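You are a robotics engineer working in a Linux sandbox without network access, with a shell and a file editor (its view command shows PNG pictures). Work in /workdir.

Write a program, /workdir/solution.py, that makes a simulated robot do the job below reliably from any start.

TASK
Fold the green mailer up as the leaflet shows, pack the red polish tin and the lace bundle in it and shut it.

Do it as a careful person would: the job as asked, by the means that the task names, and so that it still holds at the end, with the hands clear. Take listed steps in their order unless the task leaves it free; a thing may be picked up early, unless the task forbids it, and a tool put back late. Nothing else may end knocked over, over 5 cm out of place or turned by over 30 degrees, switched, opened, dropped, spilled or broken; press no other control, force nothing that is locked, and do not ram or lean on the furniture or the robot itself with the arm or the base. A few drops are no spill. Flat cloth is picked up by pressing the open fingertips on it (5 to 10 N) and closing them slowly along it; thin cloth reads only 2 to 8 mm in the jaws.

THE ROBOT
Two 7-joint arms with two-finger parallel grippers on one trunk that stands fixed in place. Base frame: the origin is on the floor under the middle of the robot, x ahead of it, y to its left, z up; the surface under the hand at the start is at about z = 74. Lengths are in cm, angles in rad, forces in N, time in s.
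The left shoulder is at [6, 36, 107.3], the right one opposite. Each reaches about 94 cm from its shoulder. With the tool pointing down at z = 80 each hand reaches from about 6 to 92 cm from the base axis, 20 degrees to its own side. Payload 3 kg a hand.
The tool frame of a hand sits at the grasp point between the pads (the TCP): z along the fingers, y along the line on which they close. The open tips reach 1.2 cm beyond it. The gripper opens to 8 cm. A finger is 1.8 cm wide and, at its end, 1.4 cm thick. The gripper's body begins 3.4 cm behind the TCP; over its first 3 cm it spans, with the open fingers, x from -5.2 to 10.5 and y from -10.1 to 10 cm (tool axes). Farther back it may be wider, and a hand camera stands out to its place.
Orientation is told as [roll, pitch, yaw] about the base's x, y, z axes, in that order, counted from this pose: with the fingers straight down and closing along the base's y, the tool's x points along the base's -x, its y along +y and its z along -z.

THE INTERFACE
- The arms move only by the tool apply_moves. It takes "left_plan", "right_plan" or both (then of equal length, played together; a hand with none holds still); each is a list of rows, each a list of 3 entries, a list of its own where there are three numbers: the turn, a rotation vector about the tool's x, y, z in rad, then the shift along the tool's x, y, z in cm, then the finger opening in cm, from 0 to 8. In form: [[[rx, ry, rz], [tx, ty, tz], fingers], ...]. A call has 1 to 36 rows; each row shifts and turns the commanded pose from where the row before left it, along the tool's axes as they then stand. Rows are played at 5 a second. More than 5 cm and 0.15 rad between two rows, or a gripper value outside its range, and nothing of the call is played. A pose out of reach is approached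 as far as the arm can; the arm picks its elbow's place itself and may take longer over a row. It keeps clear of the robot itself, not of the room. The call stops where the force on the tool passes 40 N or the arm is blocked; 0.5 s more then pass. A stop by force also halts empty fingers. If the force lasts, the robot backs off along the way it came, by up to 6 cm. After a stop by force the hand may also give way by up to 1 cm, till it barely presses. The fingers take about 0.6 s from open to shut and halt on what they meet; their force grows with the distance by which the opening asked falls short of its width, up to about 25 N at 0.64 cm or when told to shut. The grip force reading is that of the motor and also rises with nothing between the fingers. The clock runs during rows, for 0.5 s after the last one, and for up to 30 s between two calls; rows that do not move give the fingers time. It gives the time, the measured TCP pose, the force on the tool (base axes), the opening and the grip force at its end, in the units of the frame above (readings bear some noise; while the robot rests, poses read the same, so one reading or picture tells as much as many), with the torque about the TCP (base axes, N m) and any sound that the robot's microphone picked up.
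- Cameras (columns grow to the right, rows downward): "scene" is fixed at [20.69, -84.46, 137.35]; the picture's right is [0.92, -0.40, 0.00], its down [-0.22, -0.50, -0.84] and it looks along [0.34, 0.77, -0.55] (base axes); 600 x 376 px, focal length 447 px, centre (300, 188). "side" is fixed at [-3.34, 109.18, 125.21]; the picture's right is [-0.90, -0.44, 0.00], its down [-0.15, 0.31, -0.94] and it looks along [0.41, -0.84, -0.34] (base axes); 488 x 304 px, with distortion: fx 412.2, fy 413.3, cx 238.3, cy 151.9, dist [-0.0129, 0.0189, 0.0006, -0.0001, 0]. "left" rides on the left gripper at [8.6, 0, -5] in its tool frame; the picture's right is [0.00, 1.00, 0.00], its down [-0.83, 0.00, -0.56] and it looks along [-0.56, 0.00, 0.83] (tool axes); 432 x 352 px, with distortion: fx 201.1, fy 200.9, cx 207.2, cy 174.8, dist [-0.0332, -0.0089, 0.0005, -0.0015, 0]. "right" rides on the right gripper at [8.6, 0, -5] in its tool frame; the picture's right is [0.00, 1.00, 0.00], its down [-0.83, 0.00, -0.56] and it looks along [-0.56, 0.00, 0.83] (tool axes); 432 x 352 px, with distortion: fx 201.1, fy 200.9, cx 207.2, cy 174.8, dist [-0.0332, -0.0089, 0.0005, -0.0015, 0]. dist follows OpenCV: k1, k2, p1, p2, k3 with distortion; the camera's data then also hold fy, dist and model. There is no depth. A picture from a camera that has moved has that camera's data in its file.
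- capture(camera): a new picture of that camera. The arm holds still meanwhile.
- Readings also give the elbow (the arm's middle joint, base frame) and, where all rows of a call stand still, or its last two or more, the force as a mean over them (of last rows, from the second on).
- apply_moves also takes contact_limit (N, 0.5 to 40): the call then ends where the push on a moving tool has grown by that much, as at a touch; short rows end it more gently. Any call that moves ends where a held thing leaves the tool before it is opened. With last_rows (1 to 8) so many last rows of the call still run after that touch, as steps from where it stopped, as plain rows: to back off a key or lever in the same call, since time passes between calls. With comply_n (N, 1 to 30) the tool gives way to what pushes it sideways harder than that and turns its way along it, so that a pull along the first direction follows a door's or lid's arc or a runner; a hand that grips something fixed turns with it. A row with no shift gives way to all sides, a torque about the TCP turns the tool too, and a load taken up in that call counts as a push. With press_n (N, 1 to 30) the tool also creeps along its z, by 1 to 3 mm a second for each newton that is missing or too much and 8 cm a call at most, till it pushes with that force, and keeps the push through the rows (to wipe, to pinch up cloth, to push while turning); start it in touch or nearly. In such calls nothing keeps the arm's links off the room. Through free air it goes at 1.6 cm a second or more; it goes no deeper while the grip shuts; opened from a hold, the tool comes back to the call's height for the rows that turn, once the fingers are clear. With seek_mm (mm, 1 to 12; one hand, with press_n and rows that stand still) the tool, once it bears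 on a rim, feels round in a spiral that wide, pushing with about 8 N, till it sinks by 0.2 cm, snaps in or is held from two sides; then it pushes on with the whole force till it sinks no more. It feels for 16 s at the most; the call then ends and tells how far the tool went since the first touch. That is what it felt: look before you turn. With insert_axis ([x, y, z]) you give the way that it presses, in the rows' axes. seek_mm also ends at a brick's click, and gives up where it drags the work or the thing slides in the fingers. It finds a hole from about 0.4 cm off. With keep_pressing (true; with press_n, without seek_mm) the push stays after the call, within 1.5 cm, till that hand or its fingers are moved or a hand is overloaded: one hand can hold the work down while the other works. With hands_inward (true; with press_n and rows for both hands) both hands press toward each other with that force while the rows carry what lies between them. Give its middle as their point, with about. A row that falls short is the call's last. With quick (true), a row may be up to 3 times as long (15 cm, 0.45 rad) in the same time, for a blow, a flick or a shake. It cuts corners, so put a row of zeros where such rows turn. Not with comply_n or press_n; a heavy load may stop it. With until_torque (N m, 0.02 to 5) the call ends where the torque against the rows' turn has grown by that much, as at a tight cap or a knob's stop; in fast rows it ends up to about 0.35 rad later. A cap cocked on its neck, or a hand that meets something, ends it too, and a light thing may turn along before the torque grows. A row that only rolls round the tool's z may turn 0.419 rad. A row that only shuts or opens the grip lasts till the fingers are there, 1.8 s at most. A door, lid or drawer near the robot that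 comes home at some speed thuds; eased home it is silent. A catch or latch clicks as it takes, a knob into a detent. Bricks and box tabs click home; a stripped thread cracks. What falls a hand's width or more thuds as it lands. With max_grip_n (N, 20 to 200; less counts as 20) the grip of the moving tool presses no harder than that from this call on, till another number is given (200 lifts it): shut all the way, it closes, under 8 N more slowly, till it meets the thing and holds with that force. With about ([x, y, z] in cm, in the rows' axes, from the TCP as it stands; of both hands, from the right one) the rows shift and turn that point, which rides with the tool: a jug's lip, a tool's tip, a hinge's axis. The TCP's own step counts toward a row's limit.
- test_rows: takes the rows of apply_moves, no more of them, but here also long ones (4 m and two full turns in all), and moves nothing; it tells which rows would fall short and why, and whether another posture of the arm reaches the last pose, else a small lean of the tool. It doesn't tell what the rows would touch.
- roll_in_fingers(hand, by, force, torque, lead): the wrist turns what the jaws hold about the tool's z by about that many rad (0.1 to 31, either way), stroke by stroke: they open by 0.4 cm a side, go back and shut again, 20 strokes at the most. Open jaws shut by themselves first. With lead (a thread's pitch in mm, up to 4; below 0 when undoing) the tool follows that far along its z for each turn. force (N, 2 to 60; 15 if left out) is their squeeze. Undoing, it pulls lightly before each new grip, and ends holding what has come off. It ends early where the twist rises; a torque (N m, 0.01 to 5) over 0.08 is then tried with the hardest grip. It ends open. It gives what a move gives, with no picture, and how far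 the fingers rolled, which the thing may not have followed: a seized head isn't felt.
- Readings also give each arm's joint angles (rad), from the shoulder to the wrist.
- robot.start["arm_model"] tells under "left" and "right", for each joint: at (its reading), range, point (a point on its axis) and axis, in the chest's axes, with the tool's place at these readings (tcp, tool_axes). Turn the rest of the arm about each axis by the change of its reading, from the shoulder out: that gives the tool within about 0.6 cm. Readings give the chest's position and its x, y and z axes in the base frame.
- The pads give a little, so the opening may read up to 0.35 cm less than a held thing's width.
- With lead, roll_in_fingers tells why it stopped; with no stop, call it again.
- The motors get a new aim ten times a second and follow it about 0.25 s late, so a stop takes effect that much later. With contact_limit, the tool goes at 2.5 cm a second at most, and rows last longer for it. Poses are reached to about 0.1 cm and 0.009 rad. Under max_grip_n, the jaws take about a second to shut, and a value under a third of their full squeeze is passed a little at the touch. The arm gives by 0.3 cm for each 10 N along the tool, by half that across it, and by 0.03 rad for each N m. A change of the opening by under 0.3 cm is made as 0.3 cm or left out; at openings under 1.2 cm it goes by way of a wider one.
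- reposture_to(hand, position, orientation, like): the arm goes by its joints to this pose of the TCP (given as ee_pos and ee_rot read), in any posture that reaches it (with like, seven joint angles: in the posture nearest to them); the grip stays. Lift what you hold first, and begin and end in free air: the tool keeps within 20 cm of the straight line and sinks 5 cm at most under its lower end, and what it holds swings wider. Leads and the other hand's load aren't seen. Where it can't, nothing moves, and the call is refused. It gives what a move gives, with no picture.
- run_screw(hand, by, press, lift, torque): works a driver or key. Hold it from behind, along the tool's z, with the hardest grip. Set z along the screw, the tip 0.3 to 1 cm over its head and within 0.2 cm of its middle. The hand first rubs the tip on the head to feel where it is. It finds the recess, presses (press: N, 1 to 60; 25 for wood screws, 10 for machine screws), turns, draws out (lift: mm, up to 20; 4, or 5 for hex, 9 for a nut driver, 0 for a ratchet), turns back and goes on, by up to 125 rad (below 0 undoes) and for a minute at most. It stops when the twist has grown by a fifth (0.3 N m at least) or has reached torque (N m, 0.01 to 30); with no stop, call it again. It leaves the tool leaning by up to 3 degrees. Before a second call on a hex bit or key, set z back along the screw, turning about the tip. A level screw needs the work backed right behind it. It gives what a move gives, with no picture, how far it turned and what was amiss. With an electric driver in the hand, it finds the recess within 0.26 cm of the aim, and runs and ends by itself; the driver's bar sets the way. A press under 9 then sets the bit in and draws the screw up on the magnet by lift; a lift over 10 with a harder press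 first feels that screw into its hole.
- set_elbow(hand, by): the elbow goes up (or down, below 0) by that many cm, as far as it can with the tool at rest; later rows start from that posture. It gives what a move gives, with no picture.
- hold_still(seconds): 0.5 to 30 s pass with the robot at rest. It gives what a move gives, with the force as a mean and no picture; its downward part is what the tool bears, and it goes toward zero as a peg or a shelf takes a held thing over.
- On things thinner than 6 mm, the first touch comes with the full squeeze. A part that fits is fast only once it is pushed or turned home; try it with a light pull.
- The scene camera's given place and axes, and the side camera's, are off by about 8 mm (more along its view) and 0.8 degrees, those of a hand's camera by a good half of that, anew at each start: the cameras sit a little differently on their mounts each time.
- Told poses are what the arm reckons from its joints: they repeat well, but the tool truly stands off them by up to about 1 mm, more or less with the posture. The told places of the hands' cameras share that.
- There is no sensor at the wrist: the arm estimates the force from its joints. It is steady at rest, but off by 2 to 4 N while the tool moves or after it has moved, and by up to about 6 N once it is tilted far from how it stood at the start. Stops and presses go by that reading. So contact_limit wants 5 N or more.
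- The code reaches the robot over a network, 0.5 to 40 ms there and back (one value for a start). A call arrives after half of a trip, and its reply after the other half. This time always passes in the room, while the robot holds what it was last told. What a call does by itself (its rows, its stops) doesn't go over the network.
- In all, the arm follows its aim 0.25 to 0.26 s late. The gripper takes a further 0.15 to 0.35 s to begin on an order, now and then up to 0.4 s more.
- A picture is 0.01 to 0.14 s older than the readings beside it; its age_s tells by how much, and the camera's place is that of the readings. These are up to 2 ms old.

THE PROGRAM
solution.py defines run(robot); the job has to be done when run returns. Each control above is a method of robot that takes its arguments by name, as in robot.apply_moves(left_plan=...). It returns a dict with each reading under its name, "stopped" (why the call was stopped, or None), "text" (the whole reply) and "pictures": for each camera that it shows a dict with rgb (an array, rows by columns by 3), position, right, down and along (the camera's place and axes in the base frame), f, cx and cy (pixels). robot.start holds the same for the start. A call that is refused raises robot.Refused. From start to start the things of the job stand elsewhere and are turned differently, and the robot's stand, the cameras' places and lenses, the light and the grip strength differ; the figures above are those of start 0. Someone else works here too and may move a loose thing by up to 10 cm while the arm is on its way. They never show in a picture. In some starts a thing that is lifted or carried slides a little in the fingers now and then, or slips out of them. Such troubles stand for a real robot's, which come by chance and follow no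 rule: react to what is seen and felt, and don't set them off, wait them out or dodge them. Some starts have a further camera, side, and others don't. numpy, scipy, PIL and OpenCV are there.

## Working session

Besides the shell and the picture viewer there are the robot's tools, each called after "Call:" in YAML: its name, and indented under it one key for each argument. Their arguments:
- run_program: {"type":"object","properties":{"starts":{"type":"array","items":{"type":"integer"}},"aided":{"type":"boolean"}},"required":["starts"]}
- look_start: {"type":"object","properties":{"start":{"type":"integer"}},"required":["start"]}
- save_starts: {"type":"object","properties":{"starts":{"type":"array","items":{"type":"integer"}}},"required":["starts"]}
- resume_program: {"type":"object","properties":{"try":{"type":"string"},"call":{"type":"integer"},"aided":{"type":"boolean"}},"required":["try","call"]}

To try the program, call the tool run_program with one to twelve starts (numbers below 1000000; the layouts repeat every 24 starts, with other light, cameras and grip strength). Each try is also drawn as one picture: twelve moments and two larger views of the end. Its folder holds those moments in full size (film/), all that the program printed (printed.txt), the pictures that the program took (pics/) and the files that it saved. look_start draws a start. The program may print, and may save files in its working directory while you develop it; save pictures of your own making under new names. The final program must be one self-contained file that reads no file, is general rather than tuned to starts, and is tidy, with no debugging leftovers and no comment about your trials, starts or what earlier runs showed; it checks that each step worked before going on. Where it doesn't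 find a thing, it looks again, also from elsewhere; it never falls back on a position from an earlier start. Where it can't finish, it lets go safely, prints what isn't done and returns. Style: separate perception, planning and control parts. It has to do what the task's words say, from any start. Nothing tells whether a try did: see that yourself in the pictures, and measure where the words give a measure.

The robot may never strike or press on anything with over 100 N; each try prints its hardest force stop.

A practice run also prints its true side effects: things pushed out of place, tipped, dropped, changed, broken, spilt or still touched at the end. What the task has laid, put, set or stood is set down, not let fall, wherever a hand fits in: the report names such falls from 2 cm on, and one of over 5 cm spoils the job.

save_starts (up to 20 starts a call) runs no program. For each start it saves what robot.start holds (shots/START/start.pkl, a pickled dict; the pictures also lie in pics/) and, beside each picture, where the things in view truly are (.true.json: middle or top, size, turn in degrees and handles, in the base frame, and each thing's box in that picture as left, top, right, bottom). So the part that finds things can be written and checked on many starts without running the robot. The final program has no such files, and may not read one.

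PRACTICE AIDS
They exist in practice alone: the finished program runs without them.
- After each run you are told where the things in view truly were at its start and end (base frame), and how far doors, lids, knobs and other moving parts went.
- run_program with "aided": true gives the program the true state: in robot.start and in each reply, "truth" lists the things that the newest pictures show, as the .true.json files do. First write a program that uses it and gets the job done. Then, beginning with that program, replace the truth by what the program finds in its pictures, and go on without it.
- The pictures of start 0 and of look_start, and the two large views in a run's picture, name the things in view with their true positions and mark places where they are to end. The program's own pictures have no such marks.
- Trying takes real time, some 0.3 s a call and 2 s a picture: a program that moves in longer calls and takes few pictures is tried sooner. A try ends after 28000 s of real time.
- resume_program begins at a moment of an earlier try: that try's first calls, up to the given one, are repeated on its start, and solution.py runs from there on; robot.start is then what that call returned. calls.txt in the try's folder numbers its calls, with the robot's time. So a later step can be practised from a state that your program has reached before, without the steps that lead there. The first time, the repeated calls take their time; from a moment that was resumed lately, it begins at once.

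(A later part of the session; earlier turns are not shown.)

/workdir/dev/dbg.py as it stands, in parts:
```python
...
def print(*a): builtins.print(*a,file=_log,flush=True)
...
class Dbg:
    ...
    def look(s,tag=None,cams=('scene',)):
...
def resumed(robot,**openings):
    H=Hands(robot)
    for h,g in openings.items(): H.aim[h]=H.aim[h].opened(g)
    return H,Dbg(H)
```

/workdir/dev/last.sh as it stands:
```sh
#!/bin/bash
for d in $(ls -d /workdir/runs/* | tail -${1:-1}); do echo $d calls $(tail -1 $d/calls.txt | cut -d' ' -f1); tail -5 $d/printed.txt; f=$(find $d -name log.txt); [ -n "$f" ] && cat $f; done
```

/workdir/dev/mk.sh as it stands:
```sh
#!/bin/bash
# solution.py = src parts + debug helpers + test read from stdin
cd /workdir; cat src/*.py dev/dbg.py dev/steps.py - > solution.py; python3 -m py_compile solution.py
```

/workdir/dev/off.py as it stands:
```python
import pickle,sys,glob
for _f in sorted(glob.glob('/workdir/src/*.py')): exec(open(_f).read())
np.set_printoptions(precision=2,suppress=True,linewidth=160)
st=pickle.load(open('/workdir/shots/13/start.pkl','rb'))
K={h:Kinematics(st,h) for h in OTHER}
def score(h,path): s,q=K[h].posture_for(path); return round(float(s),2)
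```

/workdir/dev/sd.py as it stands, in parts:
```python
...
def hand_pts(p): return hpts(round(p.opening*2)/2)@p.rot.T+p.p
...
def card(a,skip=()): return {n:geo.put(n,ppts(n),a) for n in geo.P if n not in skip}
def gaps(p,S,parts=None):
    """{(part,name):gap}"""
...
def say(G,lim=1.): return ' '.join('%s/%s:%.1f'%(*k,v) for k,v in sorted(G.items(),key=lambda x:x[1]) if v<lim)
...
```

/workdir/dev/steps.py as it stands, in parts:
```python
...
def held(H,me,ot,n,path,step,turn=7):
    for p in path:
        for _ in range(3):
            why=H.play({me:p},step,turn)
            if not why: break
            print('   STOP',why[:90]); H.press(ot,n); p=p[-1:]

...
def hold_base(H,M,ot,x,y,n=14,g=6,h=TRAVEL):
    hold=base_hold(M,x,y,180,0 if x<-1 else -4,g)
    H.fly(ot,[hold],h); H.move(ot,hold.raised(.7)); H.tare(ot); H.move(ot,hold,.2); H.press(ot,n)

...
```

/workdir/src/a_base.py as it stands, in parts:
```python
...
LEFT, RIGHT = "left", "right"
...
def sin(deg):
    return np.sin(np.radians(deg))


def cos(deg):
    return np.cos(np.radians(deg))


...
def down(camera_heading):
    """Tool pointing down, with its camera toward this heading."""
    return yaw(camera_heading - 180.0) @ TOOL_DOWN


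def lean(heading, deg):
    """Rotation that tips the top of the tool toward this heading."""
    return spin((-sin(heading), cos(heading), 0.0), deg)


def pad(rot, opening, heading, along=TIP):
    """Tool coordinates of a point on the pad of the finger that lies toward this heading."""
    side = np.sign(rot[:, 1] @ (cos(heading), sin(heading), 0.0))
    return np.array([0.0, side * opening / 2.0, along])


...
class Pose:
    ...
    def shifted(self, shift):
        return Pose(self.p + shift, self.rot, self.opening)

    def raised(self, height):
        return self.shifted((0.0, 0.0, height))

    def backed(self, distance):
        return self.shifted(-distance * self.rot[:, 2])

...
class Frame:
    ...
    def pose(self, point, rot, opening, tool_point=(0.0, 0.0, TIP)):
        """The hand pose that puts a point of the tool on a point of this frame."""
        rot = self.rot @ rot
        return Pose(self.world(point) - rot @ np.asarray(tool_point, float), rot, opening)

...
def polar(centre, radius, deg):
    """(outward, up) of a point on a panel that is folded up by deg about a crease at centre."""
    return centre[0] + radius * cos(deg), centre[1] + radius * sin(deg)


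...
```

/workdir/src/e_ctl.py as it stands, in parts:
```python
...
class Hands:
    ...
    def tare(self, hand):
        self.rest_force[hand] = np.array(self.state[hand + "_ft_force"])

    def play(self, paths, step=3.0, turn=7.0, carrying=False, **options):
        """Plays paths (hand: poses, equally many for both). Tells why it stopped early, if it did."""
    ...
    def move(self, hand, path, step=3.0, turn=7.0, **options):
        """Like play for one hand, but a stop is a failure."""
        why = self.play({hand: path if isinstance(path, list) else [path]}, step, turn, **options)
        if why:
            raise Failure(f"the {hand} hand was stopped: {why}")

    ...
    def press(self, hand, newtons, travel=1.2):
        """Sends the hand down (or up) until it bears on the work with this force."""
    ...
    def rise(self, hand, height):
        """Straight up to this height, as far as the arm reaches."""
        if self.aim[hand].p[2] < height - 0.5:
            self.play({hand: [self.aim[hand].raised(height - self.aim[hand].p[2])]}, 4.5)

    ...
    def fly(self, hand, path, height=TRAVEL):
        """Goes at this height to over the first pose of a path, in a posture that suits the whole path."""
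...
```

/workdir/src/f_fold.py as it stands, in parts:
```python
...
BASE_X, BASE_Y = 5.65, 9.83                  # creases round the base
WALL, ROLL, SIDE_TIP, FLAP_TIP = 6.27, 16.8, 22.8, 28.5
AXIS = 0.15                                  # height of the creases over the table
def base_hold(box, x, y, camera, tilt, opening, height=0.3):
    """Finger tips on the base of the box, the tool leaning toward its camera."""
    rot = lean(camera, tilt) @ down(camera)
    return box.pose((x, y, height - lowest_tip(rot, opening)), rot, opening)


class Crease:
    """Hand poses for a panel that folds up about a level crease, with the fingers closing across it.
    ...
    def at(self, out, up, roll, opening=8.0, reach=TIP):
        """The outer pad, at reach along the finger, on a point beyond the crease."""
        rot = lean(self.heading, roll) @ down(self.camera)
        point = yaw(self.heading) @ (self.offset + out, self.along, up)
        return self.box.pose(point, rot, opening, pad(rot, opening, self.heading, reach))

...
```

```bash
cd /workdir; dev/last.sh
```

```text
/workdir/runs/039_start13 calls 376
s | bw=54 fw=90 lbe=86 lfe=89 low=85 lwt=4 rbe=55 rfe=54 | 44.2 6.0 z74.2 yaw-1 tilt0 | L[-1  4  3]/0.29 R[-1 -4 -1]/0.29 t345
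front free | bw=54 fw=61 lbe=68 lfe=71 lid=6 liw=15 low=58 lwt=13 rbe=55 rfe=54 row=2 | 44.2 3.2 z74.5 yaw-1 tilt2 | L[ 0  2 -1]/0.29 R[ 1  0 -1]/4.00 t348
   fly right 0.58 -0.02 [-0.39 -0.16  0.2   2.24  0.73  1.61  1.36]
astride | bw=54 fw=61 lbe=66 lfe=69 lid=6 liw=16 low=56 lwt=14 rbe=55 rlw=-17 | 44.2 3.0 z74.6 yaw-1 tilt2 | L[-1  2  0]/0.29 R[0 0 0]/7.99 t364
lid held | bw=60 fw=61 lbe=69 lfe=70 lid=7 liw=16 low=56 lwt=14 rbe=55 rlw=-17 | 44.2 3.0 z74.6 yaw-1 tilt2 | L[0 2 0]/0.29 R[0 1 1]/0.29 t366
back up | bw=77 fw=60 lbe=80 lfe=71 lid=2 liw=14 low=58 lwt=14 rbe=55 rlw=-17 | 43.5 3.2 z74.6 yaw-3 tilt2 | L[-2  2  0]/0.32 R[ 2 -2 -1]/0.32 t368
released | bw=70 lbe=66 lfe=58 lid=5 liw=12 low=42 lwt=11 rbe=55 rlw=-17 | 42.4 3.2 z74.6 yaw-2 tilt2 | L[2 1 0]/7.99 R[ 0 -1 -1]/0.29 t370
   fly left 0.29 -0.21 [-1.99  1.46  2.07  2.63 -1.34  1.36 -0.9 ]
(-3, 19, 9.5, 25) | bw=68 lbe=64 lfe=57 lid=7 liw=12 low=41 lwt=11 rbe=55 rlw=-17 | 42.2 3.1 z74.6 yaw-2 tilt2 | L[ 0  0 -1]/7.99 R[ 1  1 -2]/0.29 t386
     
(-3, 9.5, 9.5, 25) | bw=68 fw=53 lbe=86 lfe=85 lid=7 liw=18 low=83 lwt=17 rbe=55 rlw=-17 | 42.0 2.5 z74.4 yaw-1 tilt2 | L[0 2 0]/7.99 R[ 0  1 -1]/0.29 t389
     
(-3, 6.8, 8.8, 25) | bw=68 fw=52 lbe=105 lfe=116 lid=7 liw=23 low=96 lwt=22 rbe=55 rlw=-17 | 42.1 2.5 z74.4 yaw-1 tilt2 | L[-2  4  9]/7.99 R[ 0 -1 -2]/0.29 t390
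     
(-3, 5.4, 7.5, 25) | bw=76 fw=37 lbe=107 lfe=148 lid=4 liw=31 low=94 lwt=46 rbe=55 rlw=-17 | 43.5 2.1 z74.3 yaw1 tilt1 | L[-8  6 14]/7.99 R[ 3 -4  2]/0.36 t392
     
(1.45, 5.4, 7.5, 25) | bw=91 fw=37 lbe=90 lfe=151 lid=3 liw=30 llw=-2 low=90 lwt=52 rbe=55 rlw=-17 tf=-4 | 47.7 1.9 z74.2 yaw0 tilt0 | L[-15   8  16]/7.99 R[ 6 -7  4]/0.83 t394
     
(1.6, 5.4, 5.6, 22) | bw=91 fw=17 lbe=89 lfe=92 liw=25 low=88 lwt=91 rbe=55 rlw=-17 tf=-3 | 47.9 2.5 z74.2 yaw-5 tilt0 | L[-7  4  6]/7.99 R[ 6 -2  3]/0.79 t395
     
(1.7, 5.9, 4.4, 20) | bw=91 fw=8 lbe=89 lfe=88 lid=-5 liw=32 low=88 lwt=97 rbe=55 rlw=-17 | 47.1 3.2 z74.1 yaw-10 tilt0 | L[0 2 5]/7.99 R[ 4 -2  4]/0.58 t396
     
(1.7, 7.0, 4.4, 20) | bw=91 fw=9 lbe=89 lfe=88 lid=-6 liw=37 low=88 lwt=98 rbe=55 rlw=-17 | 46.9 3.4 z74.2 yaw-10 tilt0 | L[ 1 -5  2]/7.99 R[1 1 4]/0.58 t396
     
(1.7, 7.6, 4.4, 20) | bw=91 fw=10 lbe=89 lfe=88 lid=-6 liw=45 low=89 lwt=98 rbe=55 rlw=-17 | 46.9 3.4 z74.2 yaw-10 tilt0 | L[ 0 -5  3]/7.99 R[1 3 4]/0.58 t397
     
(1.7, 7.9, 4.4, 20) | bw=91 fw=10 lbe=89 lfe=88 lid=-6 liw=50 low=89 lwt=98 rbe=55 rlw=-17 | 46.9 3.4 z74.1 yaw-10 tilt0 | L[ 2 -6  2]/7.99 R[1 3 5]/0.58 t398
     
(1.7, 8.2, 4.4, 20) | bw=91 fw=10 lbe=90 lfe=88 lid=-6 liw=57 low=89 lwt=98 rbe=55 rlw=-17 | 46.9 3.5 z74.1 yaw-10 tilt0 | L[ 2 -5  2]/7.99 R[1 3 5]/0.58 t399
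     
(1.7, 8.5, 4.4, 20) | bw=91 fw=10 lbe=90 lfe=89 lid=-6 liw=62 low=89 lwt=98 rbe=55 rlw=-17 | 46.9 3.5 z74.2 yaw-10 tilt0 | L[ 2 -6  4]/7.99 R[1 4 4]/0.58 t400
     
```

Call:
resume_program:
  try: "039_start13"
  call: 376
  aided: true

```text
start 13: the program ran to its end; ended at 409 s after 30 calls; force stops 1, the hardest at 48 N; side effects: wm box left front ear is still touched; wm box lid is still touched; wm box flap is still touched; wm box left inner is still touched; picture: runs/040_start13/film.png
truly, at the start (base frame, cm): green mailer middle [51.3, 9.3, 74.1], turned -83.0 degrees; red polish tin middle [58.0, 37.8, 75.0], turned -47.0 degrees; green mailer inside top [51.7, 9.4, 74.3], turned -83.0 degrees; lace bundle middle [46.5, -24.9, 74.8], turned -71.0 degrees; green mailer right back ear middle [61.3, -1.5, 74.1], turned to 0.0 degrees (shut 90.0, open 0.0); green mailer right inner wall middle [53.7, -10.4, 74.1], turned to 0.0 degrees (shut 90.0, open 0.0); green mailer right wall top middle [53.3, -7.0, 74.1], turned to 0.0 degrees (shut 90.0, open 0.0); green mailer right lid wing middle [70.0, 0.5, 74.1], turned to 0.0 degrees (shut 90.0, open 0.0); green mailer right outer wall middle [52.8, -3.6, 74.1], turned to -0.0 degrees (shut 90.0, open 0.0); green mailer left inner wall middle [48.8, 29.1, 74.1], turned to 0.0 degrees (shut 90.0, open 0.0); green mailer left wall top middle [49.2, 25.7, 74.1], turned to 0.0 degrees (shut 90.0, open 0.0); green mailer left back ear middle [58.4, 22.3, 74.1], turned to 0.0 degrees (shut 90.0, open 0.0); green mailer left outer wall middle [49.7, 22.2, 74.1], turned to -0.0 degrees (shut 90.0, open 0.0); leaflet middle [84.8, -32.5, 87.3], turned -77.0 degrees; green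 mailer left lid wing middle [67.3, 22.4, 74.1], turned to 0.0 degrees (shut 90.0, open 0.0); green mailer right front ear middle [44.1, -3.6, 74.1], turned to -0.0 degrees (shut 90.0, open 0.0)
truly, at the end (base frame, cm): green mailer middle [46.3, 2.8, 74.2], turned -98.0 degrees; red polish tin middle [58.0, 37.8, 75.0], turned -47.0 degrees; green mailer inside top [46.7, 2.8, 74.3], turned -98.0 degrees; lace bundle middle [47.2, -26.5, 74.8], turned -74.0 degrees; green mailer left front ear middle [40.1, 14.7, 77.1], turned to 57.2 degrees (shut 90.0, open 0.0); green mailer right lid wing middle [52.2, -9.0, 85.9], turned to -17.2 degrees (shut 90.0, open 0.0); green mailer left inner wall middle [47.7, 12.6, 80.3], turned to 47.6 degrees (shut 90.0, open 0.0); green mailer left wall top middle [48.1, 15.8, 79.7], turned to 68.8 degrees (shut 90.0, open 0.0); green mailer left outer wall middle [47.9, 14.3, 76.8], turned to 56.3 degrees (shut 90.0, open 0.0); green mailer tuck flap middle [54.0, 1.8, 94.1], turned to -1.5 degrees (shut 90.0, open 0.0); green mailer lid middle [53.0, 1.9, 85.9], turned to -0.6 degrees (shut 90.0, open 0.0); green mailer left back ear middle [51.0, 11.3, 77.4], turned to 100.7 degrees (shut 90.0, open 0.0); green mailer front wall middle [37.8, 4.0, 75.2], turned to 19.3 degrees (shut 90.0, open 0.0); green mailer right back ear middle [48.6, -8.5, 77.4], turned to 55.1 degrees (shut 90.0, open 0.0); green mailer left lid wing middle [54.6, 12.8, 85.9], turned to 0.3 degrees (shut 90.0, open 0.0); green mailer back wall middle [52.2, 2.0, 77.3], turned to 84.6 degrees (shut 90.0, open 0.0)
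truly, parts that move: green mailer right back ear turns from 90 (shut) to 0 (open) degrees: 0 at the start, 0 to 55.1 on the way, 55.1 at the end; green mailer right inner wall turns from 90 (shut) to 0 (open) degrees: 0 at the start, 0 to 0.2 on the way, 0.2 at the end; green mailer right wall top turns from 90 (shut) to 0 (open) degrees: 0 at the start, 0 to 0.4 on the way, 0.4 at the end; green mailer right lid wing turns from 90 (shut) to 0 (open) degrees: 0 at the start, -17.2 to 0 on the way, -17.2 at the end; green mailer right outer wall turns from 90 (shut) to 0 (open) degrees: -0 at the start, -0 to 2.1 on the way, 0.4 at the end; green mailer left inner wall turns from 90 (shut) to 0 (open) degrees: 0 at the start, 0 to 53.9 on the way, 47.6 at the end; green mailer left wall top turns from 90 (shut) to 0 (open) degrees: 0 at the start, 0 to 69.4 on the way, 68.8 at the end; green mailer left back ear turns from 90 (shut) to 0 (open) degrees: 0 at the start, 0 to 144.9 on the way, 100.7 at the end
```

```bash
cd /workdir; dev/last.sh
```

```text
/workdir/runs/040_start13 calls 406
s | bw=88 fw=28 lbe=87 lfe=72 lid=-5 liw=47 low=71 lwt=67 rbe=55 rlw=-17 | 46.4 2.8 z74.2 yaw-7 tilt0 | L[-1 -1  6]/7.99 R[ 1  0 -2]/0.43 t400
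0 | bw=88 fw=28 lbe=87 lfe=70 lid=-5 liw=46 low=68 lwt=68 rbe=55 rlw=-17 | 46.4 2.8 z74.2 yaw-8 tilt0 | L[-2 -1  5]/7.99 R[ 2  0 -2]/0.43 t400
    None [-2.62  9.18  6.55] {}
1 | bw=87 fw=28 lbe=87 lfe=68 lid=-5 liw=46 low=66 lwt=68 rbe=55 rlw=-17 | 46.3 2.8 z74.2 yaw-8 tilt0 | L[-2  0  5]/7.99 R[ 2  0 -1]/0.43 t401
    None [-2.66  9.4   6.54] {}
2 | bw=87 fw=28 lbe=86 lfe=67 lid=-4 liw=46 low=65 lwt=68 rbe=55 rlw=-17 | 46.3 2.9 z74.2 yaw-8 tilt0 | L[-3 -2  3]/7.99 R[ 1  1 -2]/0.43 t402
    None [-2.61  9.61  6.53] {}
3 | bw=86 fw=28 lbe=86 lfe=66 lid=-4 liw=47 low=64 lwt=68 rbe=55 rlw=-17 | 46.2 3.0 z74.2 yaw-9 tilt0 | L[ 0 -3  6]/7.99 R[ 1  2 -2]/0.47 t403
    None [-2.61  9.81  6.56] {}
4 | bw=85 fw=28 lbe=85 lfe=65 lid=-3 liw=47 low=63 lwt=67 rbe=55 rlw=-17 | 46.2 3.1 z74.2 yaw-9 tilt0 | L[ 0 -2  5]/7.99 R[ 1  2 -2]/0.47 t403
    None [-2.58 10.11  6.62] {}
5 | bw=85 fw=25 lbe=85 lfe=63 lid=-3 liw=47 low=62 lwt=67 rbe=55 rlw=-17 | 46.2 3.1 z74.2 yaw-9 tilt0 | L[ 1 -3  6]/7.99 R[ 1  3 -2]/0.50 t404
    None [-2.57 10.29  6.59] {}
6 | bw=85 fw=22 lbe=84 lfe=60 lid=-3 liw=47 low=59 lwt=67 rbe=55 rlw=-17 | 46.2 3.2 z74.2 yaw-9 tilt0 | L[ 1 -4  6]/7.99 R[ 1  2 -2]/0.50 t405
    None [-2.56 10.59  6.63] {}
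7 | bw=85 fw=19 lbe=84 lfe=57 lid=-3 liw=47 low=57 lwt=67 rbe=55 rlw=-17 | 46.2 3.1 z74.2 yaw-9 tilt0 | L[ 2 -3  5]/7.99 R[ 1  2 -1]/0.50 t405
    None [-2.55 10.84  6.64] {}
8 | bw=84 fw=16 lbe=83 lfe=55 lid=-3 liw=47 low=54 lwt=68 rbe=55 rlw=-17 | 46.2 3.1 z74.2 yaw-9 tilt0 | L[ 0 -1  4]/7.99 R[ 1  2 -1]/0.50 t406
    None [-2.55 11.14  6.62] {}
9 | bw=84 fw=15 lbe=82 lfe=52 lid=-2 liw=47 low=52 lwt=68 rbe=55 rlw=-17 | 46.1 3.2 z74.2 yaw-10 tilt0 | L[ 0 -1  4]/7.99 R[ 1  2 -1]/0.50 t407
    None [-2.55 11.37  6.58] {}
10 | bw=84 fw=14 lbe=81 lfe=50 lid=-2 liw=47 low=49 lwt=69 rbe=55 rlw=-17 | 46.1 3.2 z74.2 yaw-10 tilt0 | L[ 0 -1  3]/7.99 R[ 1  1 -2]/0.50 t408
    None [-2.55 11.62  6.57] {}
11 | bw=83 fw=15 lbe=79 lfe=46 liw=47 low=45 lwt=69 rbe=55 rlw=-17 | 46.1 3.2 z74.2 yaw-10 tilt0 | L[-1 -2  2]/7.99 R[ 1  2 -2]/0.50 t408
    None [-2.54 11.89  6.57] {}
back | bw=85 fw=19 lbe=101 lfe=57 liw=48 low=56 lwt=69 rbe=55 rlw=-17 | 46.3 2.8 z74.2 yaw-8 tilt0 | L[-4  3  5]/7.99 R[ 3 -1 -2]/0.47 t409
{'name': 'green mailer left inner wall', 'centre': [47.7, 12.6, 80.3], 'handles': [[47.3, 10.3, 80.6]], 'moves': 'turns', 'axis': [0.99, -0.14, 0.0], 'pivot': [48.1, 15.6, 79.9], 'now': 47.6, 'shut_open': [90.0, 0.0]}
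```

```bash
cd /workdir
tail -3 runs/030_start13/log.txt
dev/mk.sh <<'E'
@guarded
def run(robot):
    H,D=resumed(robot); M=D.look('s',('scene','left','right'))
    H.rise(LEFT,95); H.rise(RIGHT,95)
    hold=base_hold(M,0,-15,-90,18,7); ot=RIGHT; me=LEFT
    H.fly(ot,[hold],95); H.move(ot,hold.raised(.7)); H.tare(ot); H.move(ot,hold,.2); H.press(ot,15)
    def P(t,r=5.0):
        roll=max(0,min(35,125-t)); rot=lean(180,roll)@down(180)
        o,z=polar((0,AXIS),r,t); n=np.array([sin(t),0,-cos(t)])*-1
        return M.pose(np.array([-BASE_X-o,4,z])+.15*n,rot,0,(-.88,0,1.2))
    H.fly(me,[P(55),P(90),P(170)],95); H.move(me,P(55).shifted((-2,0,0))); H.tare(me); H.move(me,[P(t) for t in range(55,125,8)],1); D.look(120)
    last=120
    for top in (135,150,160,170):
        for t in range(last+5,top+1,5):
            why=H.play({me:[P(t)]},.2); D.look(t)
            if why: print(why[:80]); break
        H.move(me,[P(t) for t in range(t,59,-8)],.7); D.look('rest'); robot.hold_still(seconds=10); D.look('rest10')
        if why: break
        H.move(me,[P(t) for t in range(60,top-4,8)],1); last=top-5
E
```

```text
    raise Failure(f"the {hand} hand was stopped: {why}")
<run_path>.Failure: the left hand was stopped: stopped in row 5 (right hand): the force on the tool passed its limit at 54 N (the readings are from after the stop); the commanded pose is now the measured one
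```

Call:
resume_program:
  try: "030_start13"
  call: 50
  aided: true

```text
start 13: the program ran to its end; ended at 77 s after 10 calls; force stops 0; side effects: wm box right side is still touched; picture: runs/041_start13/film.png
truly, at the start (base frame, cm): green mailer middle [51.3, 9.3, 74.1], turned -83.0 degrees; red polish tin middle [58.0, 37.8, 75.0], turned -47.0 degrees; green mailer inside top [51.7, 9.4, 74.3], turned -83.0 degrees; lace bundle middle [46.5, -24.9, 74.8], turned -71.0 degrees; green mailer right back ear middle [61.3, -1.5, 74.1], turned to 0.0 degrees (shut 90.0, open 0.0); green mailer right inner wall middle [53.7, -10.4, 74.1], turned to 0.0 degrees (shut 90.0, open 0.0); green mailer right wall top middle [53.3, -7.0, 74.1], turned to 0.0 degrees (shut 90.0, open 0.0); green mailer right lid wing middle [70.0, 0.5, 74.1], turned to 0.0 degrees (shut 90.0, open 0.0); green mailer right outer wall middle [52.8, -3.6, 74.1], turned to -0.0 degrees (shut 90.0, open 0.0); green mailer left inner wall middle [48.8, 29.1, 74.1], turned to 0.0 degrees (shut 90.0, open 0.0); green mailer left wall top middle [49.2, 25.7, 74.1], turned to 0.0 degrees (shut 90.0, open 0.0); green mailer left back ear middle [58.4, 22.3, 74.1], turned to 0.0 degrees (shut 90.0, open 0.0); green mailer left outer wall middle [49.7, 22.2, 74.1], turned to -0.0 degrees (shut 90.0, open 0.0); leaflet middle [84.8, -32.5, 87.3], turned -77.0 degrees; green mailer left lid wing middle [67.3, 22.4, 74.1], turned to 0.0 degrees (shut 90.0, open 0.0); green mailer right front ear middle [44.1, -3.6, 74.1], turned to -0.0 degrees (shut 90.0, open 0.0)
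truly, at the end (base frame, cm): green mailer middle [45.2, 10.6, 74.2], turned -90.0 degrees; red polish tin middle [58.0, 37.8, 75.0], turned -47.0 degrees; green mailer inside top [45.6, 10.6, 74.3], turned -90.0 degrees; lace bundle middle [46.5, -24.9, 74.8], turned -71.0 degrees; green mailer right wall top middle [45.3, -5.9, 74.2], turned to 0.6 degrees (shut 90.0, open 0.0); green mailer right outer wall middle [45.2, -2.4, 74.1], turned to -0.0 degrees (shut 90.0, open 0.0); green mailer right inner wall middle [45.3, -9.3, 74.2], turned to 0.4 degrees (shut 90.0, open 0.0); green mailer right front ear middle [38.1, -1.5, 76.8], turned to 0.1 degrees (shut 90.0, open 0.0); green mailer right back ear middle [53.9, -1.4, 74.2], turned to 1.2 degrees (shut 90.0, open 0.0); green mailer front wall middle [38.0, 10.5, 76.9], turned to 60.7 degrees (shut 90.0, open 0.0); green mailer back wall middle [54.0, 10.6, 74.2], turned to -0.0 degrees (shut 90.0, open 0.0); green mailer right lid wing middle [62.7, -0.4, 74.2], turned to 1.2 degrees (shut 90.0, open 0.0); green mailer left inner wall middle [45.1, 30.1, 75.9], turned to 13.4 degrees (shut 90.0, open 0.0); green mailer lid middle [62.7, 10.6, 74.1], turned to 0.0 degrees (shut 90.0, open 0.0); green mailer left wall top middle [45.2, 27.0, 74.5], turned to 10.4 degrees (shut 90.0, open 0.0); green mailer left outer wall middle [45.2, 23.6, 74.3], turned to 2.2 degrees (shut 90.0, open 0.0)
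truly, parts that move: green mailer right back ear turns from 90 (shut) to 0 (open) degrees: 0 at the start, 0 to 1.2 on the way, 1.2 at the end; green mailer right inner wall turns from 90 (shut) to 0 (open) degrees: 0 at the start, 0 to 0.4 on the way, 0.4 at the end; green mailer right wall top turns from 90 (shut) to 0 (open) degrees: 0 at the start, 0 to 0.6 on the way, 0.6 at the end; green mailer right lid wing turns from 90 (shut) to 0 (open) degrees: 0 at the start, 0 to 1.2 on the way, 1.2 at the end; green mailer right outer wall turns from 90 (shut) to 0 (open) degrees: -0 at the start, -0 to -0 on the way, -0 at the end; green mailer left inner wall turns from 90 (shut) to 0 (open) degrees: 0 at the start, 0 to 13.4 on the way, 13.4 at the end; green mailer left wall top turns from 90 (shut) to 0 (open) degrees: 0 at the start, 0 to 10.4 on the way, 10.4 at the end; green mailer left back ear turns from 90 (shut) to 0 (open) degrees: 0 at the start, 0 to 0.2 on the way, 0.2 at the end
```

```bash
cd /workdir; dev/last.sh
```

```text
/workdir/runs/041_start13 calls 60
s | fw=61 liw=13 low=2 lwt=10 | 45.2 10.6 z74.2 yaw0 tilt0 | L[0 1 3]/6.01 R[ 2  1 -1]/4.00 t69
   fly right 0.41 0.33 [-1.66  1.25  2.04  2.38 -0.8   1.41 -0.77]
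   fly left -0.04 -0.06 [-2.03  1.59  2.04  2.74 -1.56  1.31  0.76]
Traceback (most recent call last):
  File "solution.py", line 426, in run
    try: f(robot)
         ~^^^^^^^
  File "solution.py", line 558, in run
    H.fly(me,[P(55),P(90),P(170)],95); H.move(me,P(55).shifted((-2,0,0))); H.tare(me); H.move(me,[P(t) for t in range(55,125,8)],1); D.look(120)
    ~~~~~^^^^^^^^^^^^^^^^^^^^^^^^^^^^
  File "solution.py", line 323, in fly
    raise Failure(f"the {hand} hand cannot reach its work")
<run_path>.Failure: the left hand cannot reach its work
```

```bash
cd /workdir; dev/mk.sh <<'E'
@guarded
def run(robot):
    H,D=resumed(robot); M=D.look('s',('scene','left','right'))
    H.rise(LEFT,95); H.rise(RIGHT,95)
    hold=base_hold(M,0,-15,-90,18,7); ot=RIGHT; me=LEFT
    H.fly(ot,[hold],95); H.move(ot,hold.raised(.7)); H.tare(ot); H.move(ot,hold,.2); H.press(ot,15)
    def P(t,r=5.2):
        rot=down(90)
        o,z=polar((0,AXIS),r,t); n=np.array([sin(t),0,-cos(t)])*-1
        return M.pose(np.array([-BASE_X-o,4,z])+.15*np.array([-sin(t),0,-cos(t)]),rot,0,pad(rot,2.8,0))
    H.fly(me,[P(55),P(90),P(170)],95); H.move(me,P(55).shifted((-2,0,0))); H.tare(me); H.move(me,[P(t) for t in range(55,125,8)],1); D.look(120)
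    last=120
    for top in (135,150,160,170):
        for t in range(last+5,top+1,5):
            why=H.play({me:[P(t)]},.2); D.look(t)
            if why: print(why[:80]); break
        H.move(me,[P(t) for t in range(t,50,-8)]+[P(50).shifted((-1,0,0))],.7); D.look('rest'); robot.hold_still(seconds=10); D.look('rest10')
        if why: break
        H.move(me,[P(t) for t in range(60,top-4,8)],1); last=top-5
E
```

```text
(no output)
```

Call:
resume_program:
  try: "030_start13"
  call: 50
  aided: true

```text
start 13: the program ran to its end; ended at 179 s after 59 calls; force stops 0; side effects: wm box front is still touched; wm box right side is still touched; picture: runs/042_start13/film.png
truly, at the start (base frame, cm): green mailer middle [51.3, 9.3, 74.1], turned -83.0 degrees; red polish tin middle [58.0, 37.8, 75.0], turned -47.0 degrees; green mailer inside top [51.7, 9.4, 74.3], turned -83.0 degrees; lace bundle middle [46.5, -24.9, 74.8], turned -71.0 degrees; green mailer right back ear middle [61.3, -1.5, 74.1], turned to 0.0 degrees (shut 90.0, open 0.0); green mailer right inner wall middle [53.7, -10.4, 74.1], turned to 0.0 degrees (shut 90.0, open 0.0); green mailer right wall top middle [53.3, -7.0, 74.1], turned to 0.0 degrees (shut 90.0, open 0.0); green mailer right lid wing middle [70.0, 0.5, 74.1], turned to 0.0 degrees (shut 90.0, open 0.0); green mailer right outer wall middle [52.8, -3.6, 74.1], turned to -0.0 degrees (shut 90.0, open 0.0); green mailer left inner wall middle [48.8, 29.1, 74.1], turned to 0.0 degrees (shut 90.0, open 0.0); green mailer left wall top middle [49.2, 25.7, 74.1], turned to 0.0 degrees (shut 90.0, open 0.0); green mailer left back ear middle [58.4, 22.3, 74.1], turned to 0.0 degrees (shut 90.0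, open 0.0); green mailer left outer wall middle [49.7, 22.2, 74.1], turned to -0.0 degrees (shut 90.0, open 0.0); leaflet middle [84.8, -32.5, 87.3], turned -77.0 degrees; green mailer left lid wing middle [67.3, 22.4, 74.1], turned to 0.0 degrees (shut 90.0, open 0.0); green mailer right front ear middle [44.1, -3.6, 74.1], turned to -0.0 degrees (shut 90.0, open 0.0)
truly, at the end (base frame, cm): green mailer middle [45.4, 10.6, 74.1], turned -90.0 degrees; red polish tin middle [58.0, 37.8, 75.0], turned -47.0 degrees; green mailer inside top [45.8, 10.6, 74.3], turned -90.0 degrees; lace bundle middle [46.5, -24.9, 74.8], turned -71.0 degrees; green mailer right wall top middle [45.3, -5.9, 74.2], turned to 1.3 degrees (shut 90.0, open 0.0); green mailer right outer wall middle [45.3, -2.4, 74.1], turned to -0.0 degrees (shut 90.0, open 0.0); green mailer front wall middle [42.5, 10.6, 75.7], turned to 150.6 degrees (shut 90.0, open 0.0); green mailer right inner wall middle [45.3, -9.3, 74.3], turned to 0.4 degrees (shut 90.0, open 0.0); green mailer right front ear middle [41.7, -1.0, 76.8], turned to -31.8 degrees (shut 90.0, open 0.0); green mailer left front ear middle [41.8, 22.2, 76.8], turned to -31.8 degrees (shut 90.0, open 0.0); green mailer right back ear middle [54.0, -1.5, 74.2], turned to 1.2 degrees (shut 90.0, open 0.0); green mailer left outer wall middle [45.5, 23.6, 74.3], turned to 2.0 degrees (shut 90.0, open 0.0); green mailer back wall middle [54.2, 10.5, 74.1], turned to 0.0 degrees (shut 90.0, open 0.0); green mailer left wall top middle [45.6, 27.1, 74.5], turned to 10.3 degrees (shut 90.0, open 0.0); green mailer left back ear middle [54.2, 22.5, 74.2], turned to 0.3 degrees (shut 90.0, open 0.0); green mailer left inner wall middle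 [45.6, 30.2, 75.9], turned to 13.3 degrees (shut 90.0, open 0.0)
truly, parts that move: green mailer right back ear turns from 90 (shut) to 0 (open) degrees: 0 at the start, 0 to 1.2 on the way, 1.2 at the end; green mailer right inner wall turns from 90 (shut) to 0 (open) degrees: 0 at the start, 0 to 0.4 on the way, 0.4 at the end; green mailer right wall top turns from 90 (shut) to 0 (open) degrees: 0 at the start, 0 to 1.3 on the way, 1.3 at the end; green mailer right lid wing turns from 90 (shut) to 0 (open) degrees: 0 at the start, 0 to 1.2 on the way, 1.2 at the end; green mailer right outer wall turns from 90 (shut) to 0 (open) degrees: -0 at the start, -0 to -0 on the way, -0 at the end; green mailer left inner wall turns from 90 (shut) to 0 (open) degrees: 0 at the start, 0 to 13.4 on the way, 13.3 at the end; green mailer left wall top turns from 90 (shut) to 0 (open) degrees: 0 at the start, 0 to 10.4 on the way, 10.3 at the end; green mailer left back ear turns from 90 (shut) to 0 (open) degrees: 0 at the start, 0 to 0.3 on the way, 0.3 at the end
```

```bash
cd /workdir; dev/last.sh
```

```text
/workdir/runs/042_start13 calls 109
s | fw=61 liw=13 low=2 lwt=10 | 45.2 10.6 z74.2 yaw0 tilt0 | L[0 1 3]/6.01 R[ 2  1 -1]/4.00 t69
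   fly right 0.41 0.33 [-1.66  1.25  2.04  2.38 -0.8   1.41 -0.77]
120 | fw=116 lfe=-2 liw=13 low=2 lwt=10 rfe=-7 | 45.3 10.6 z74.1 yaw0 tilt0 | L[-3  2  1]/0.00 R[-1 -1 13]/6.98 t84
125 | fw=123 lfe=-2 liw=13 low=2 lwt=10 rfe=-8 | 45.4 10.6 z74.1 yaw0 tilt0 | L[-3  1  3]/0.00 R[-1 -1 13]/6.98 t85
130 | fw=128 lfe=-2 liw=13 low=2 lwt=10 rfe=-10 | 45.4 10.6 z74.1 yaw0 tilt0 | L[-4  2  2]/0.00 R[-1 -1 12]/6.98 t86
135 | fw=133 lfe=-3 liw=13 low=2 lwt=10 rfe=-12 | 45.4 10.6 z74.2 yaw0 tilt0 | L[-2  1  4]/0.00 R[-1  0 12]/6.98 t88
rest | fw=72 liw=13 low=2 lwt=10 | 45.4 10.6 z74.2 yaw0 tilt0 | L[ 1  1 -1]/0.00 R[-1 -1 13]/6.98 t93
rest10 | fw=72 liw=13 low=2 lwt=10 | 45.4 10.6 z74.2 yaw0 tilt0 | L[ 1  1 -1]/0.00 R[-1 -1 13]/6.98 t93
135 | fw=132 lfe=-3 liw=13 low=2 lwt=10 rfe=-11 | 45.4 10.6 z74.2 yaw0 tilt0 | L[-1  2  4]/0.00 R[-1 -1 13]/6.98 t107
140 | fw=136 lfe=-3 liw=13 low=2 lwt=10 rfe=-12 | 45.4 10.6 z74.2 yaw0 tilt0 | L[-2 -1  4]/0.00 R[-1  0 12]/6.98 t108
145 | fw=140 lfe=-6 liw=13 low=2 lwt=10 rfe=-13 | 45.4 10.6 z74.1 yaw0 tilt0 | L[-4  0  7]/0.00 R[-1  0 12]/6.98 t109
150 | fw=144 lfe=-13 liw=13 low=2 lwt=10 rfe=-15 | 45.4 10.6 z74.1 yaw0 tilt0 | L[-5  2 11]/0.00 R[ 0  0 12]/6.98 t110
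rest | fw=81 lfe=-2 liw=13 low=2 lwt=10 | 45.4 10.6 z74.2 yaw0 tilt0 | L[ 1  0 -1]/0.00 R[-1 -1 14]/6.98 t116
rest10 | fw=81 lfe=-2 liw=13 low=2 lwt=10 | 45.4 10.6 z74.2 yaw0 tilt0 | L[ 1  0 -1]/0.00 R[-1 -1 14]/6.98 t116
150 | fw=143 lfe=-12 liw=13 low=2 lwt=10 rfe=-14 | 45.4 10.6 z74.1 yaw0 tilt0 | L[-8  2 11]/0.00 R[ 0  0 12]/6.98 t131
155 | fw=146 lfe=-19 liw=13 low=2 lwt=10 rfe=-19 | 45.4 10.6 z74.1 yaw0 tilt0 | L[-8  3 15]/0.00 R[ 0  0 12]/6.98 t132
160 | fw=149 lfe=-26 liw=13 low=2 lwt=10 rfe=-26 | 45.4 10.6 z74.1 yaw0 tilt0 | L[-9  4 20]/0.00 R[ 0  0 12]/6.98 t134
rest | fw=86 lfe=-11 liw=13 low=2 lwt=10 rfe=-11 | 45.4 10.6 z74.2 yaw0 tilt0 | L[ 2 -1 -1]/0.00 R[-1  0 13]/6.98 t140
rest10 | fw=86 lfe=-11 liw=13 low=2 lwt=10 rfe=-11 | 45.4 10.6 z74.2 yaw0 tilt0 | L[ 2 -1 -1]/0.00 R[-1  0 13]/6.98 t140
160 | fw=148 lfe=-26 liw=13 low=2 lwt=10 rfe=-26 | 45.4 10.6 z74.1 yaw0 tilt0 | L[-10   4  20]/0.00 R[ 0  0 12]/6.98 t155
165 | fw=151 lfe=-33 liw=13 low=2 lwt=10 rfe=-33 | 45.4 10.6 z74.1 yaw0 tilt0 | L[-10   5  26]/0.00 R[ 0  0 12]/6.98 t157
170 | fw=155 lfe=-46 liw=13 low=2 lwt=10 rfe=-46 | 45.4 10.6 z74.1 yaw0 tilt0 | L[-10   5  28]/0.00 R[ 0  0 12]/6.98 t158
rest | fw=90 lfe=-26 liw=13 low=2 lwt=10 rfe=-26 | 45.4 10.6 z74.2 yaw0 tilt0 | L[1 1 0]/0.00 R[-1  0 13]/6.98 t165
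rest10 | fw=90 lfe=-26 liw=13 low=2 lwt=10 rfe=-26 | 45.4 10.6 z74.2 yaw0 tilt0 | L[1 1 0]/0.00 R[-1  0 13]/6.98 t165
```

```bash
cd /workdir
cat >> dev/steps.py <<'E'

def presser(M,y):
    """closed finger ends on the back wall/lid at radius r, angle t"""
    def P(r,t,g=0):
        roll=max(0,160-t); rot=lean(0,roll)@down(90); o,z=polar((0,AXIS),r,t)
        return M.pose((BASE_X+o+.15*sin(t),y,z-.15*cos(t)),rot,g,pad(rot,g+2.8,180))
    return P

def back_wall(H,D,top=163):
    M=D.look(); me,ot=LEFT,RIGHT
    hold_base(H,M,ot,-2,-5.3,g=5.6,h=90)
    C=Crease(M,0,BASE_X,-5,90); L=FLAP_TIP-BASE_X
    H.fly(me,[C.at(L+.8,1,3),C.pad(L,85,5)],95); H.move(me,C.at(L+.8,1,3)); H.tare(me); H.move(me,C.at(L+.8,-.05,2.6),.25)
    H.move(me,C.at(L-.35,-.05,2.6),.2); H.move(me,[C.at(L-.4,.6,2.6),C.at(L-.45,1.6,2.6)],.4,3); D.look('lift'); H.press(ot,17)
    held(H,me,ot,17,[[C.pad(L-.4,t,2.6) for t in range(6,46,3)]],1.25); D.look(45)
    H.move(me,[C.pad(L-.3,39,2.6),C.pad(L+1,31,2.6),C.pad(L+2,7,22,8,-.3)],2); M=D.look('dropped'); C=Crease(M,0,BASE_X,5.5,90)
    st=[C.pad(L-.1,t,22,8,-.3) for t in range(7,68,6)]+[C.pad(L-1.5,t,max(0,90-t)) for t in (73,79,85)]
    H.move(me,C.pad(L+2,7,22,8,-.3))
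    for i in range(0,len(st),5): held(H,me,ot,17,[st[i:i+5]],1.5); D.look(7+6*i+24)
    H.move(me,[C.pad(L-1.5,t,max(0,90-t)) for t in range(79,50,-6)]); D.look('half')
    H.move(me,C.pad(L+2,55,35)); H.rise(ot,88); M=D.look('free')
    hold=base_hold(M,0,-19,-90,13,7)
    H.fly(ot,[hold],88); H.move(ot,hold.raised(.7)); H.tare(ot); H.move(ot,hold,.2); H.press(ot,16)
    C=Crease(M,0,BASE_X,-3,90); P=presser(M,-3); t0=D.a['bw']+D.a['lid']*.7-6
    H.move(me,[C.pad(L+2,55,35).raised(2),C.pad(L+3,t0,38),C.pad(L-1.5,t0,38)]); D.look('under')
    held(H,me,ot,16,[[C.pad(L-1.8,t,np.clip(90-t,0,38)) for t in list(np.arange(t0,128,6))+[128]]],2); D.look(128)
    H.move(me,[C.pad(L-3,130,20,6),C.pad(L-4,132,28,2),P(L-6,132)],1); D.look('closed')
    H.move(me,[P(r,132) for r in (12,8,5.2)],1.2); D.look('slid')
    for t in range(137,top+10,5):
        why=H.play({me:[P(5.2,t)]},.25); D.look(t)
        if why or D.a['bw']>top: print(why); break
    H.move(me,[P(5.2,t) for t in range(t,125,-8)],.7); p=H.aim[me]; H.move(me,[p.shifted(M.rot@(3,0,1)),p.shifted(M.rot@(10,0,3))],1.5); D.look('released',('scene','left','right'))
    H.move(ot,H.aim[ot].backed(8)); return D.look('back done')
E
cat > tmp/t.py <<'E'
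exec(open('/workdir/dev/sd.py').read()); exec(open('/workdir/dev/steps.py').read())
M=O; L=22.85; hold=base_hold(M,-2,-5.3,180,0,5.6); C=Crease(M,0,BASE_X,5.5,90)
for t in (61,73,85):
    p=C.pad(L-1.5,t,max(0,90-t)); a=dict(fw=60,bw=t); print(t,say(gaps(p,dict(card(a),H=hand_pts(hold)))),'|',say(gaps(hold,card(a))))
hold=base_hold(M,0,-19,-90,13,7); C=Crease(M,0,BASE_X,-3,90); P=presser(M,-3)
for t,p in ((35,C.pad(L-1.5,35,38)),(100,C.pad(L-1.8,100,0)),(128,C.pad(L-1.8,128,0)),(130,C.pad(L-3,130,20,6)),(132,C.pad(L-4,132,28,2)),(132,P(17,132)),(132,P(5.2,132)),(150,P(5.2,150)),(165,P(5.2,165))):
    a=dict(fw=60,bw=t); print(t,say(gaps(p,dict(card(a),H=hand_pts(hold)))),'|',say(gaps(hold,card(a))))
E
python3 tmp/t.py
```

```text
61 f+/tf:-0.2 | f+/base:0.0 f-/base:0.0 f-/row:0.3 f+/table:0.3 f-/table:0.3
73 f+/tf:-0.1 | f+/base:0.0 f-/base:0.0 f-/row:0.3 f+/table:0.3 f-/table:0.3
85 f+/tf:-0.1 | f+/base:0.0 f-/base:0.0 f-/row:0.3 f+/table:0.3 f-/table:0.3
35 f+/tf:-0.6 | f-/riw:0.0 f+/riw:0.0 f+/table:0.3 f-/table:0.3
100 f+/tf:-0.1 | f-/riw:0.0 f+/riw:0.0 f+/table:0.3 f-/table:0.3
128 f+/tf:-0.0 | f-/riw:0.0 f+/riw:0.0 f+/table:0.3 f-/table:0.3
130 f+/tf:0.1 | f-/riw:0.0 f+/riw:0.0 f+/table:0.3 f-/table:0.3
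132 f-/tf:-0.6 f+/tf:0.0 f+/lid:0.4 | f-/riw:0.0 f+/riw:0.0 f+/table:0.3 f-/table:0.3
132 f-/tf:0.2 f-/lid:0.2 f+/lid:0.6 | f-/riw:0.0 f+/riw:0.0 f+/table:0.3 f-/table:0.3
132 f-/bw:0.1 f+/bw:0.4 f-/lid:0.8 | f-/riw:0.0 f+/riw:0.0 f+/table:0.3 f-/table:0.3
150 f-/bw:0.1 f+/bw:0.4 f-/lid:0.8 | f-/riw:0.0 f+/riw:0.0 f+/table:0.3 f-/table:0.3
165 f-/bw:0.0 f+/bw:0.3 body/fw:0.5 f-/lid:0.8 | f-/riw:0.0 f+/riw:0.0 f+/table:0.3 f-/table:0.3
```

```bash
cd /workdir; python3 - <<'E'
s=open('dev/steps.py').read()
s=s.replace("roll=max(0,160-t); rot=lean(0,roll)","roll=np.clip(160-t,0,42); rot=lean(0,roll)")
a=s.index("    C=Crease(M,0,BASE_X,-3,90); P=presser"); b=s.index("    H.move(me,[P(r,132) for r in (12,8,5.2)]")
s=s[:a]+"""    P=presser(M,-3); t0=D.a['bw']+D.a['lid']*.7-8
    H.move(me,[P(L+3,55).raised(2),P(L+3,t0),P(L-1.5,t0)]); D.look('under')
    held(H,me,ot,16,[[P(L-1.8,t) for t in list(np.arange(t0,130,6))+[132]]],2); D.look(132)
"""+s[b:].replace("(12,8,5.2)","(17,12,8,5.2)")
open('dev/steps.py','w').write(s)
E
dev/mk.sh <<'E'
@guarded
def run(robot):
    H,D=resumed(robot); H.rise(LEFT,95); H.rise(RIGHT,95); back_wall(H,D)
E
```

```text
(no output)
```

Call:
resume_program:
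  try: "030_start13"
  call: 50
  aided: true

```text
start 13: the program ran to its end; ended at 128 s after 41 calls; force stops 0; side effects: wm box right inner is still touched; picture: runs/043_start13/film.png
truly, at the start (base frame, cm): green mailer middle [51.3, 9.3, 74.1], turned -83.0 degrees; red polish tin middle [58.0, 37.8, 75.0], turned -47.0 degrees; green mailer inside top [51.7, 9.4, 74.3], turned -83.0 degrees; lace bundle middle [46.5, -24.9, 74.8], turned -71.0 degrees; green mailer right back ear middle [61.3, -1.5, 74.1], turned to 0.0 degrees (shut 90.0, open 0.0); green mailer right inner wall middle [53.7, -10.4, 74.1], turned to 0.0 degrees (shut 90.0, open 0.0); green mailer right wall top middle [53.3, -7.0, 74.1], turned to 0.0 degrees (shut 90.0, open 0.0); green mailer right lid wing middle [70.0, 0.5, 74.1], turned to 0.0 degrees (shut 90.0, open 0.0); green mailer right outer wall middle [52.8, -3.6, 74.1], turned to -0.0 degrees (shut 90.0, open 0.0); green mailer left inner wall middle [48.8, 29.1, 74.1], turned to 0.0 degrees (shut 90.0, open 0.0); green mailer left wall top middle [49.2, 25.7, 74.1], turned to 0.0 degrees (shut 90.0, open 0.0); green mailer left back ear middle [58.4, 22.3, 74.1], turned to 0.0 degrees (shut 90.0, open 0.0); green mailer left outer wall middle [49.7, 22.2, 74.1], turned to -0.0 degrees (shut 90.0, open 0.0); leaflet middle [84.8, -32.5, 87.3], turned -77.0 degrees; green mailer left lid wing middle [67.3, 22.4, 74.1], turned to 0.0 degrees (shut 90.0, open 0.0); green mailer right front ear middle [44.1, -3.6, 74.1], turned to -0.0 degrees (shut 90.0, open 0.0)
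truly, at the end (base frame, cm): green mailer middle [45.1, 10.6, 74.2], turned -90.0 degrees; red polish tin middle [58.0, 37.8, 75.0], turned -47.0 degrees; green mailer inside top [45.5, 10.6, 74.3], turned -90.0 degrees; lace bundle middle [46.5, -24.9, 74.8], turned -71.0 degrees; green mailer right inner wall middle [45.2, -9.3, 74.1], turned to 0.0 degrees (shut 90.0, open 0.0); green mailer right wall top middle [45.2, -5.8, 74.1], turned to -0.0 degrees (shut 90.0, open 0.0); green mailer right outer wall middle [45.1, -2.4, 74.1], turned to -0.0 degrees (shut 90.0, open 0.0); green mailer right front ear middle [38.0, -1.4, 76.8], turned to 0.1 degrees (shut 90.0, open 0.0); green mailer right back ear middle [53.5, -1.3, 75.6], turned to 1.2 degrees (shut 90.0, open 0.0); green mailer tuck flap middle [68.2, 10.8, 84.0], turned to 1.3 degrees (shut 90.0, open 0.0); green mailer lid middle [61.1, 10.7, 79.8], turned to 3.1 degrees (shut 90.0, open 0.0); green mailer right lid wing middle [61.1, -0.3, 79.9], turned to 1.2 degrees (shut 90.0, open 0.0); green mailer front wall middle [37.9, 10.6, 76.9], turned to 60.6 degrees (shut 90.0, open 0.0); green mailer back wall middle [53.5, 10.7, 75.6], turned to 27.1 degrees (shut 90.0, open 0.0); green mailer left lid wing middle [61.0, 21.8, 79.8], turned to 0.2 degrees (shut 90.0, open 0.0); green mailer left back ear middle [53.3, 22.7, 75.5], turned to 0.2 degrees (shut 90.0, open 0.0)
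truly, parts that move: green mailer right back ear turns from 90 (shut) to 0 (open) degrees: 0 at the start, 0 to 1.2 on the way, 1.2 at the end; green mailer right inner wall turns from 90 (shut) to 0 (open) degrees: 0 at the start, 0 to 0.4 on the way, 0 at the end; green mailer right wall top turns from 90 (shut) to 0 (open) degrees: 0 at the start, 0 to 0.6 on the way, -0 at the end; green mailer right lid wing turns from 90 (shut) to 0 (open) degrees: 0 at the start, 0 to 1.2 on the way, 1.2 at the end; green mailer right outer wall turns from 90 (shut) to 0 (open) degrees: -0 at the start, -0 to -0 on the way, -0 at the end; green mailer left inner wall turns from 90 (shut) to 0 (open) degrees: 0 at the start, 0 to 13.4 on the way, 13.4 at the end; green mailer left wall top turns from 90 (shut) to 0 (open) degrees: 0 at the start, 0 to 10.4 on the way, 10.4 at the end; green mailer left back ear turns from 90 (shut) to 0 (open) degrees: 0 at the start, 0 to 0.2 on the way, 0.2 at the end
```

```bash
cd /workdir; dev/last.sh
```

```text
/workdir/runs/043_start13 calls 91
   fly left 0.67 0.42 [-0.35 -0.36  0.2   2.41  0.07  1.14 -1.77]
lift | bw=2 fw=61 lid=3 | 45.1 10.6 z74.1 yaw0 tilt0 | L[8 0 0]/7.99 R[-2 -1 13]/5.58 t96
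45 | bw=32 fw=61 lid=17 low=2 tf=5 | 45.1 10.6 z74.1 yaw0 tilt0 | L[ 2 -2  1]/7.99 R[-1  0 15]/5.58 t100
dropped | bw=7 fw=61 low=2 | 45.1 10.6 z74.1 yaw0 tilt0 | L[0 1 2]/7.99 R[-1 -1 15]/5.58 t102
31 | bw=24 fw=61 lid=10 low=2 tf=2 | 45.1 10.6 z74.1 yaw0 tilt0 | L[ 2 -1  2]/7.99 R[-1  0 14]/5.58 t106
61 | bw=49 fw=61 lid=15 tf=4 | 45.1 10.6 z74.1 yaw0 tilt0 | L[ 3 -1  2]/7.99 R[-1  0 14]/5.58 t109
91 | bw=74 fw=61 lid=14 tf=4 | 45.1 10.6 z74.1 yaw0 tilt0 | L[ 1 -1  2]/7.99 R[-1  0 15]/5.58 t111
half | bw=50 fw=61 lid=8 tf=2 | 45.1 10.6 z74.1 yaw0 tilt0 | L[-1  0  4]/7.99 R[-2  0 17]/5.58 t112
free | bw=27 fw=61 lid=3 | 45.1 10.6 z74.1 yaw0 tilt0 | L[ 0 -1  2]/7.99 R[1 1 0]/5.58 t115
   fly right 0.55 0.38 [-1.63  1.23  2.05  2.36 -0.84  1.47 -0.74]
Traceback (most recent call last):
  File "solution.py", line 426, in run
    try: f(robot)
         ~^^^^^^^
  File "solution.py", line 582, in run
    H,D=resumed(robot); H.rise(LEFT,95); H.rise(RIGHT,95); back_wall(H,D)
                                                           ~~~~~~~~~^^^^^
  File "solution.py", line 572, in back_wall
    H.move(me,[P(L+3,55).raised(2),P(L+3,t0),P(L-1.5,t0)]); D.look('under')
    ~~~~~~^^^^^^^^^^^^^^^^^^^^^^^^^^^^^^^^^^^^^^^^^^^^^^^^
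  File "solution.py", line 285, in move
    raise Failure(f"the {hand} hand was stopped: {why}")
<run_path>.Failure: the left hand was stopped: left hand out of reach, approached as far as the arm can
```

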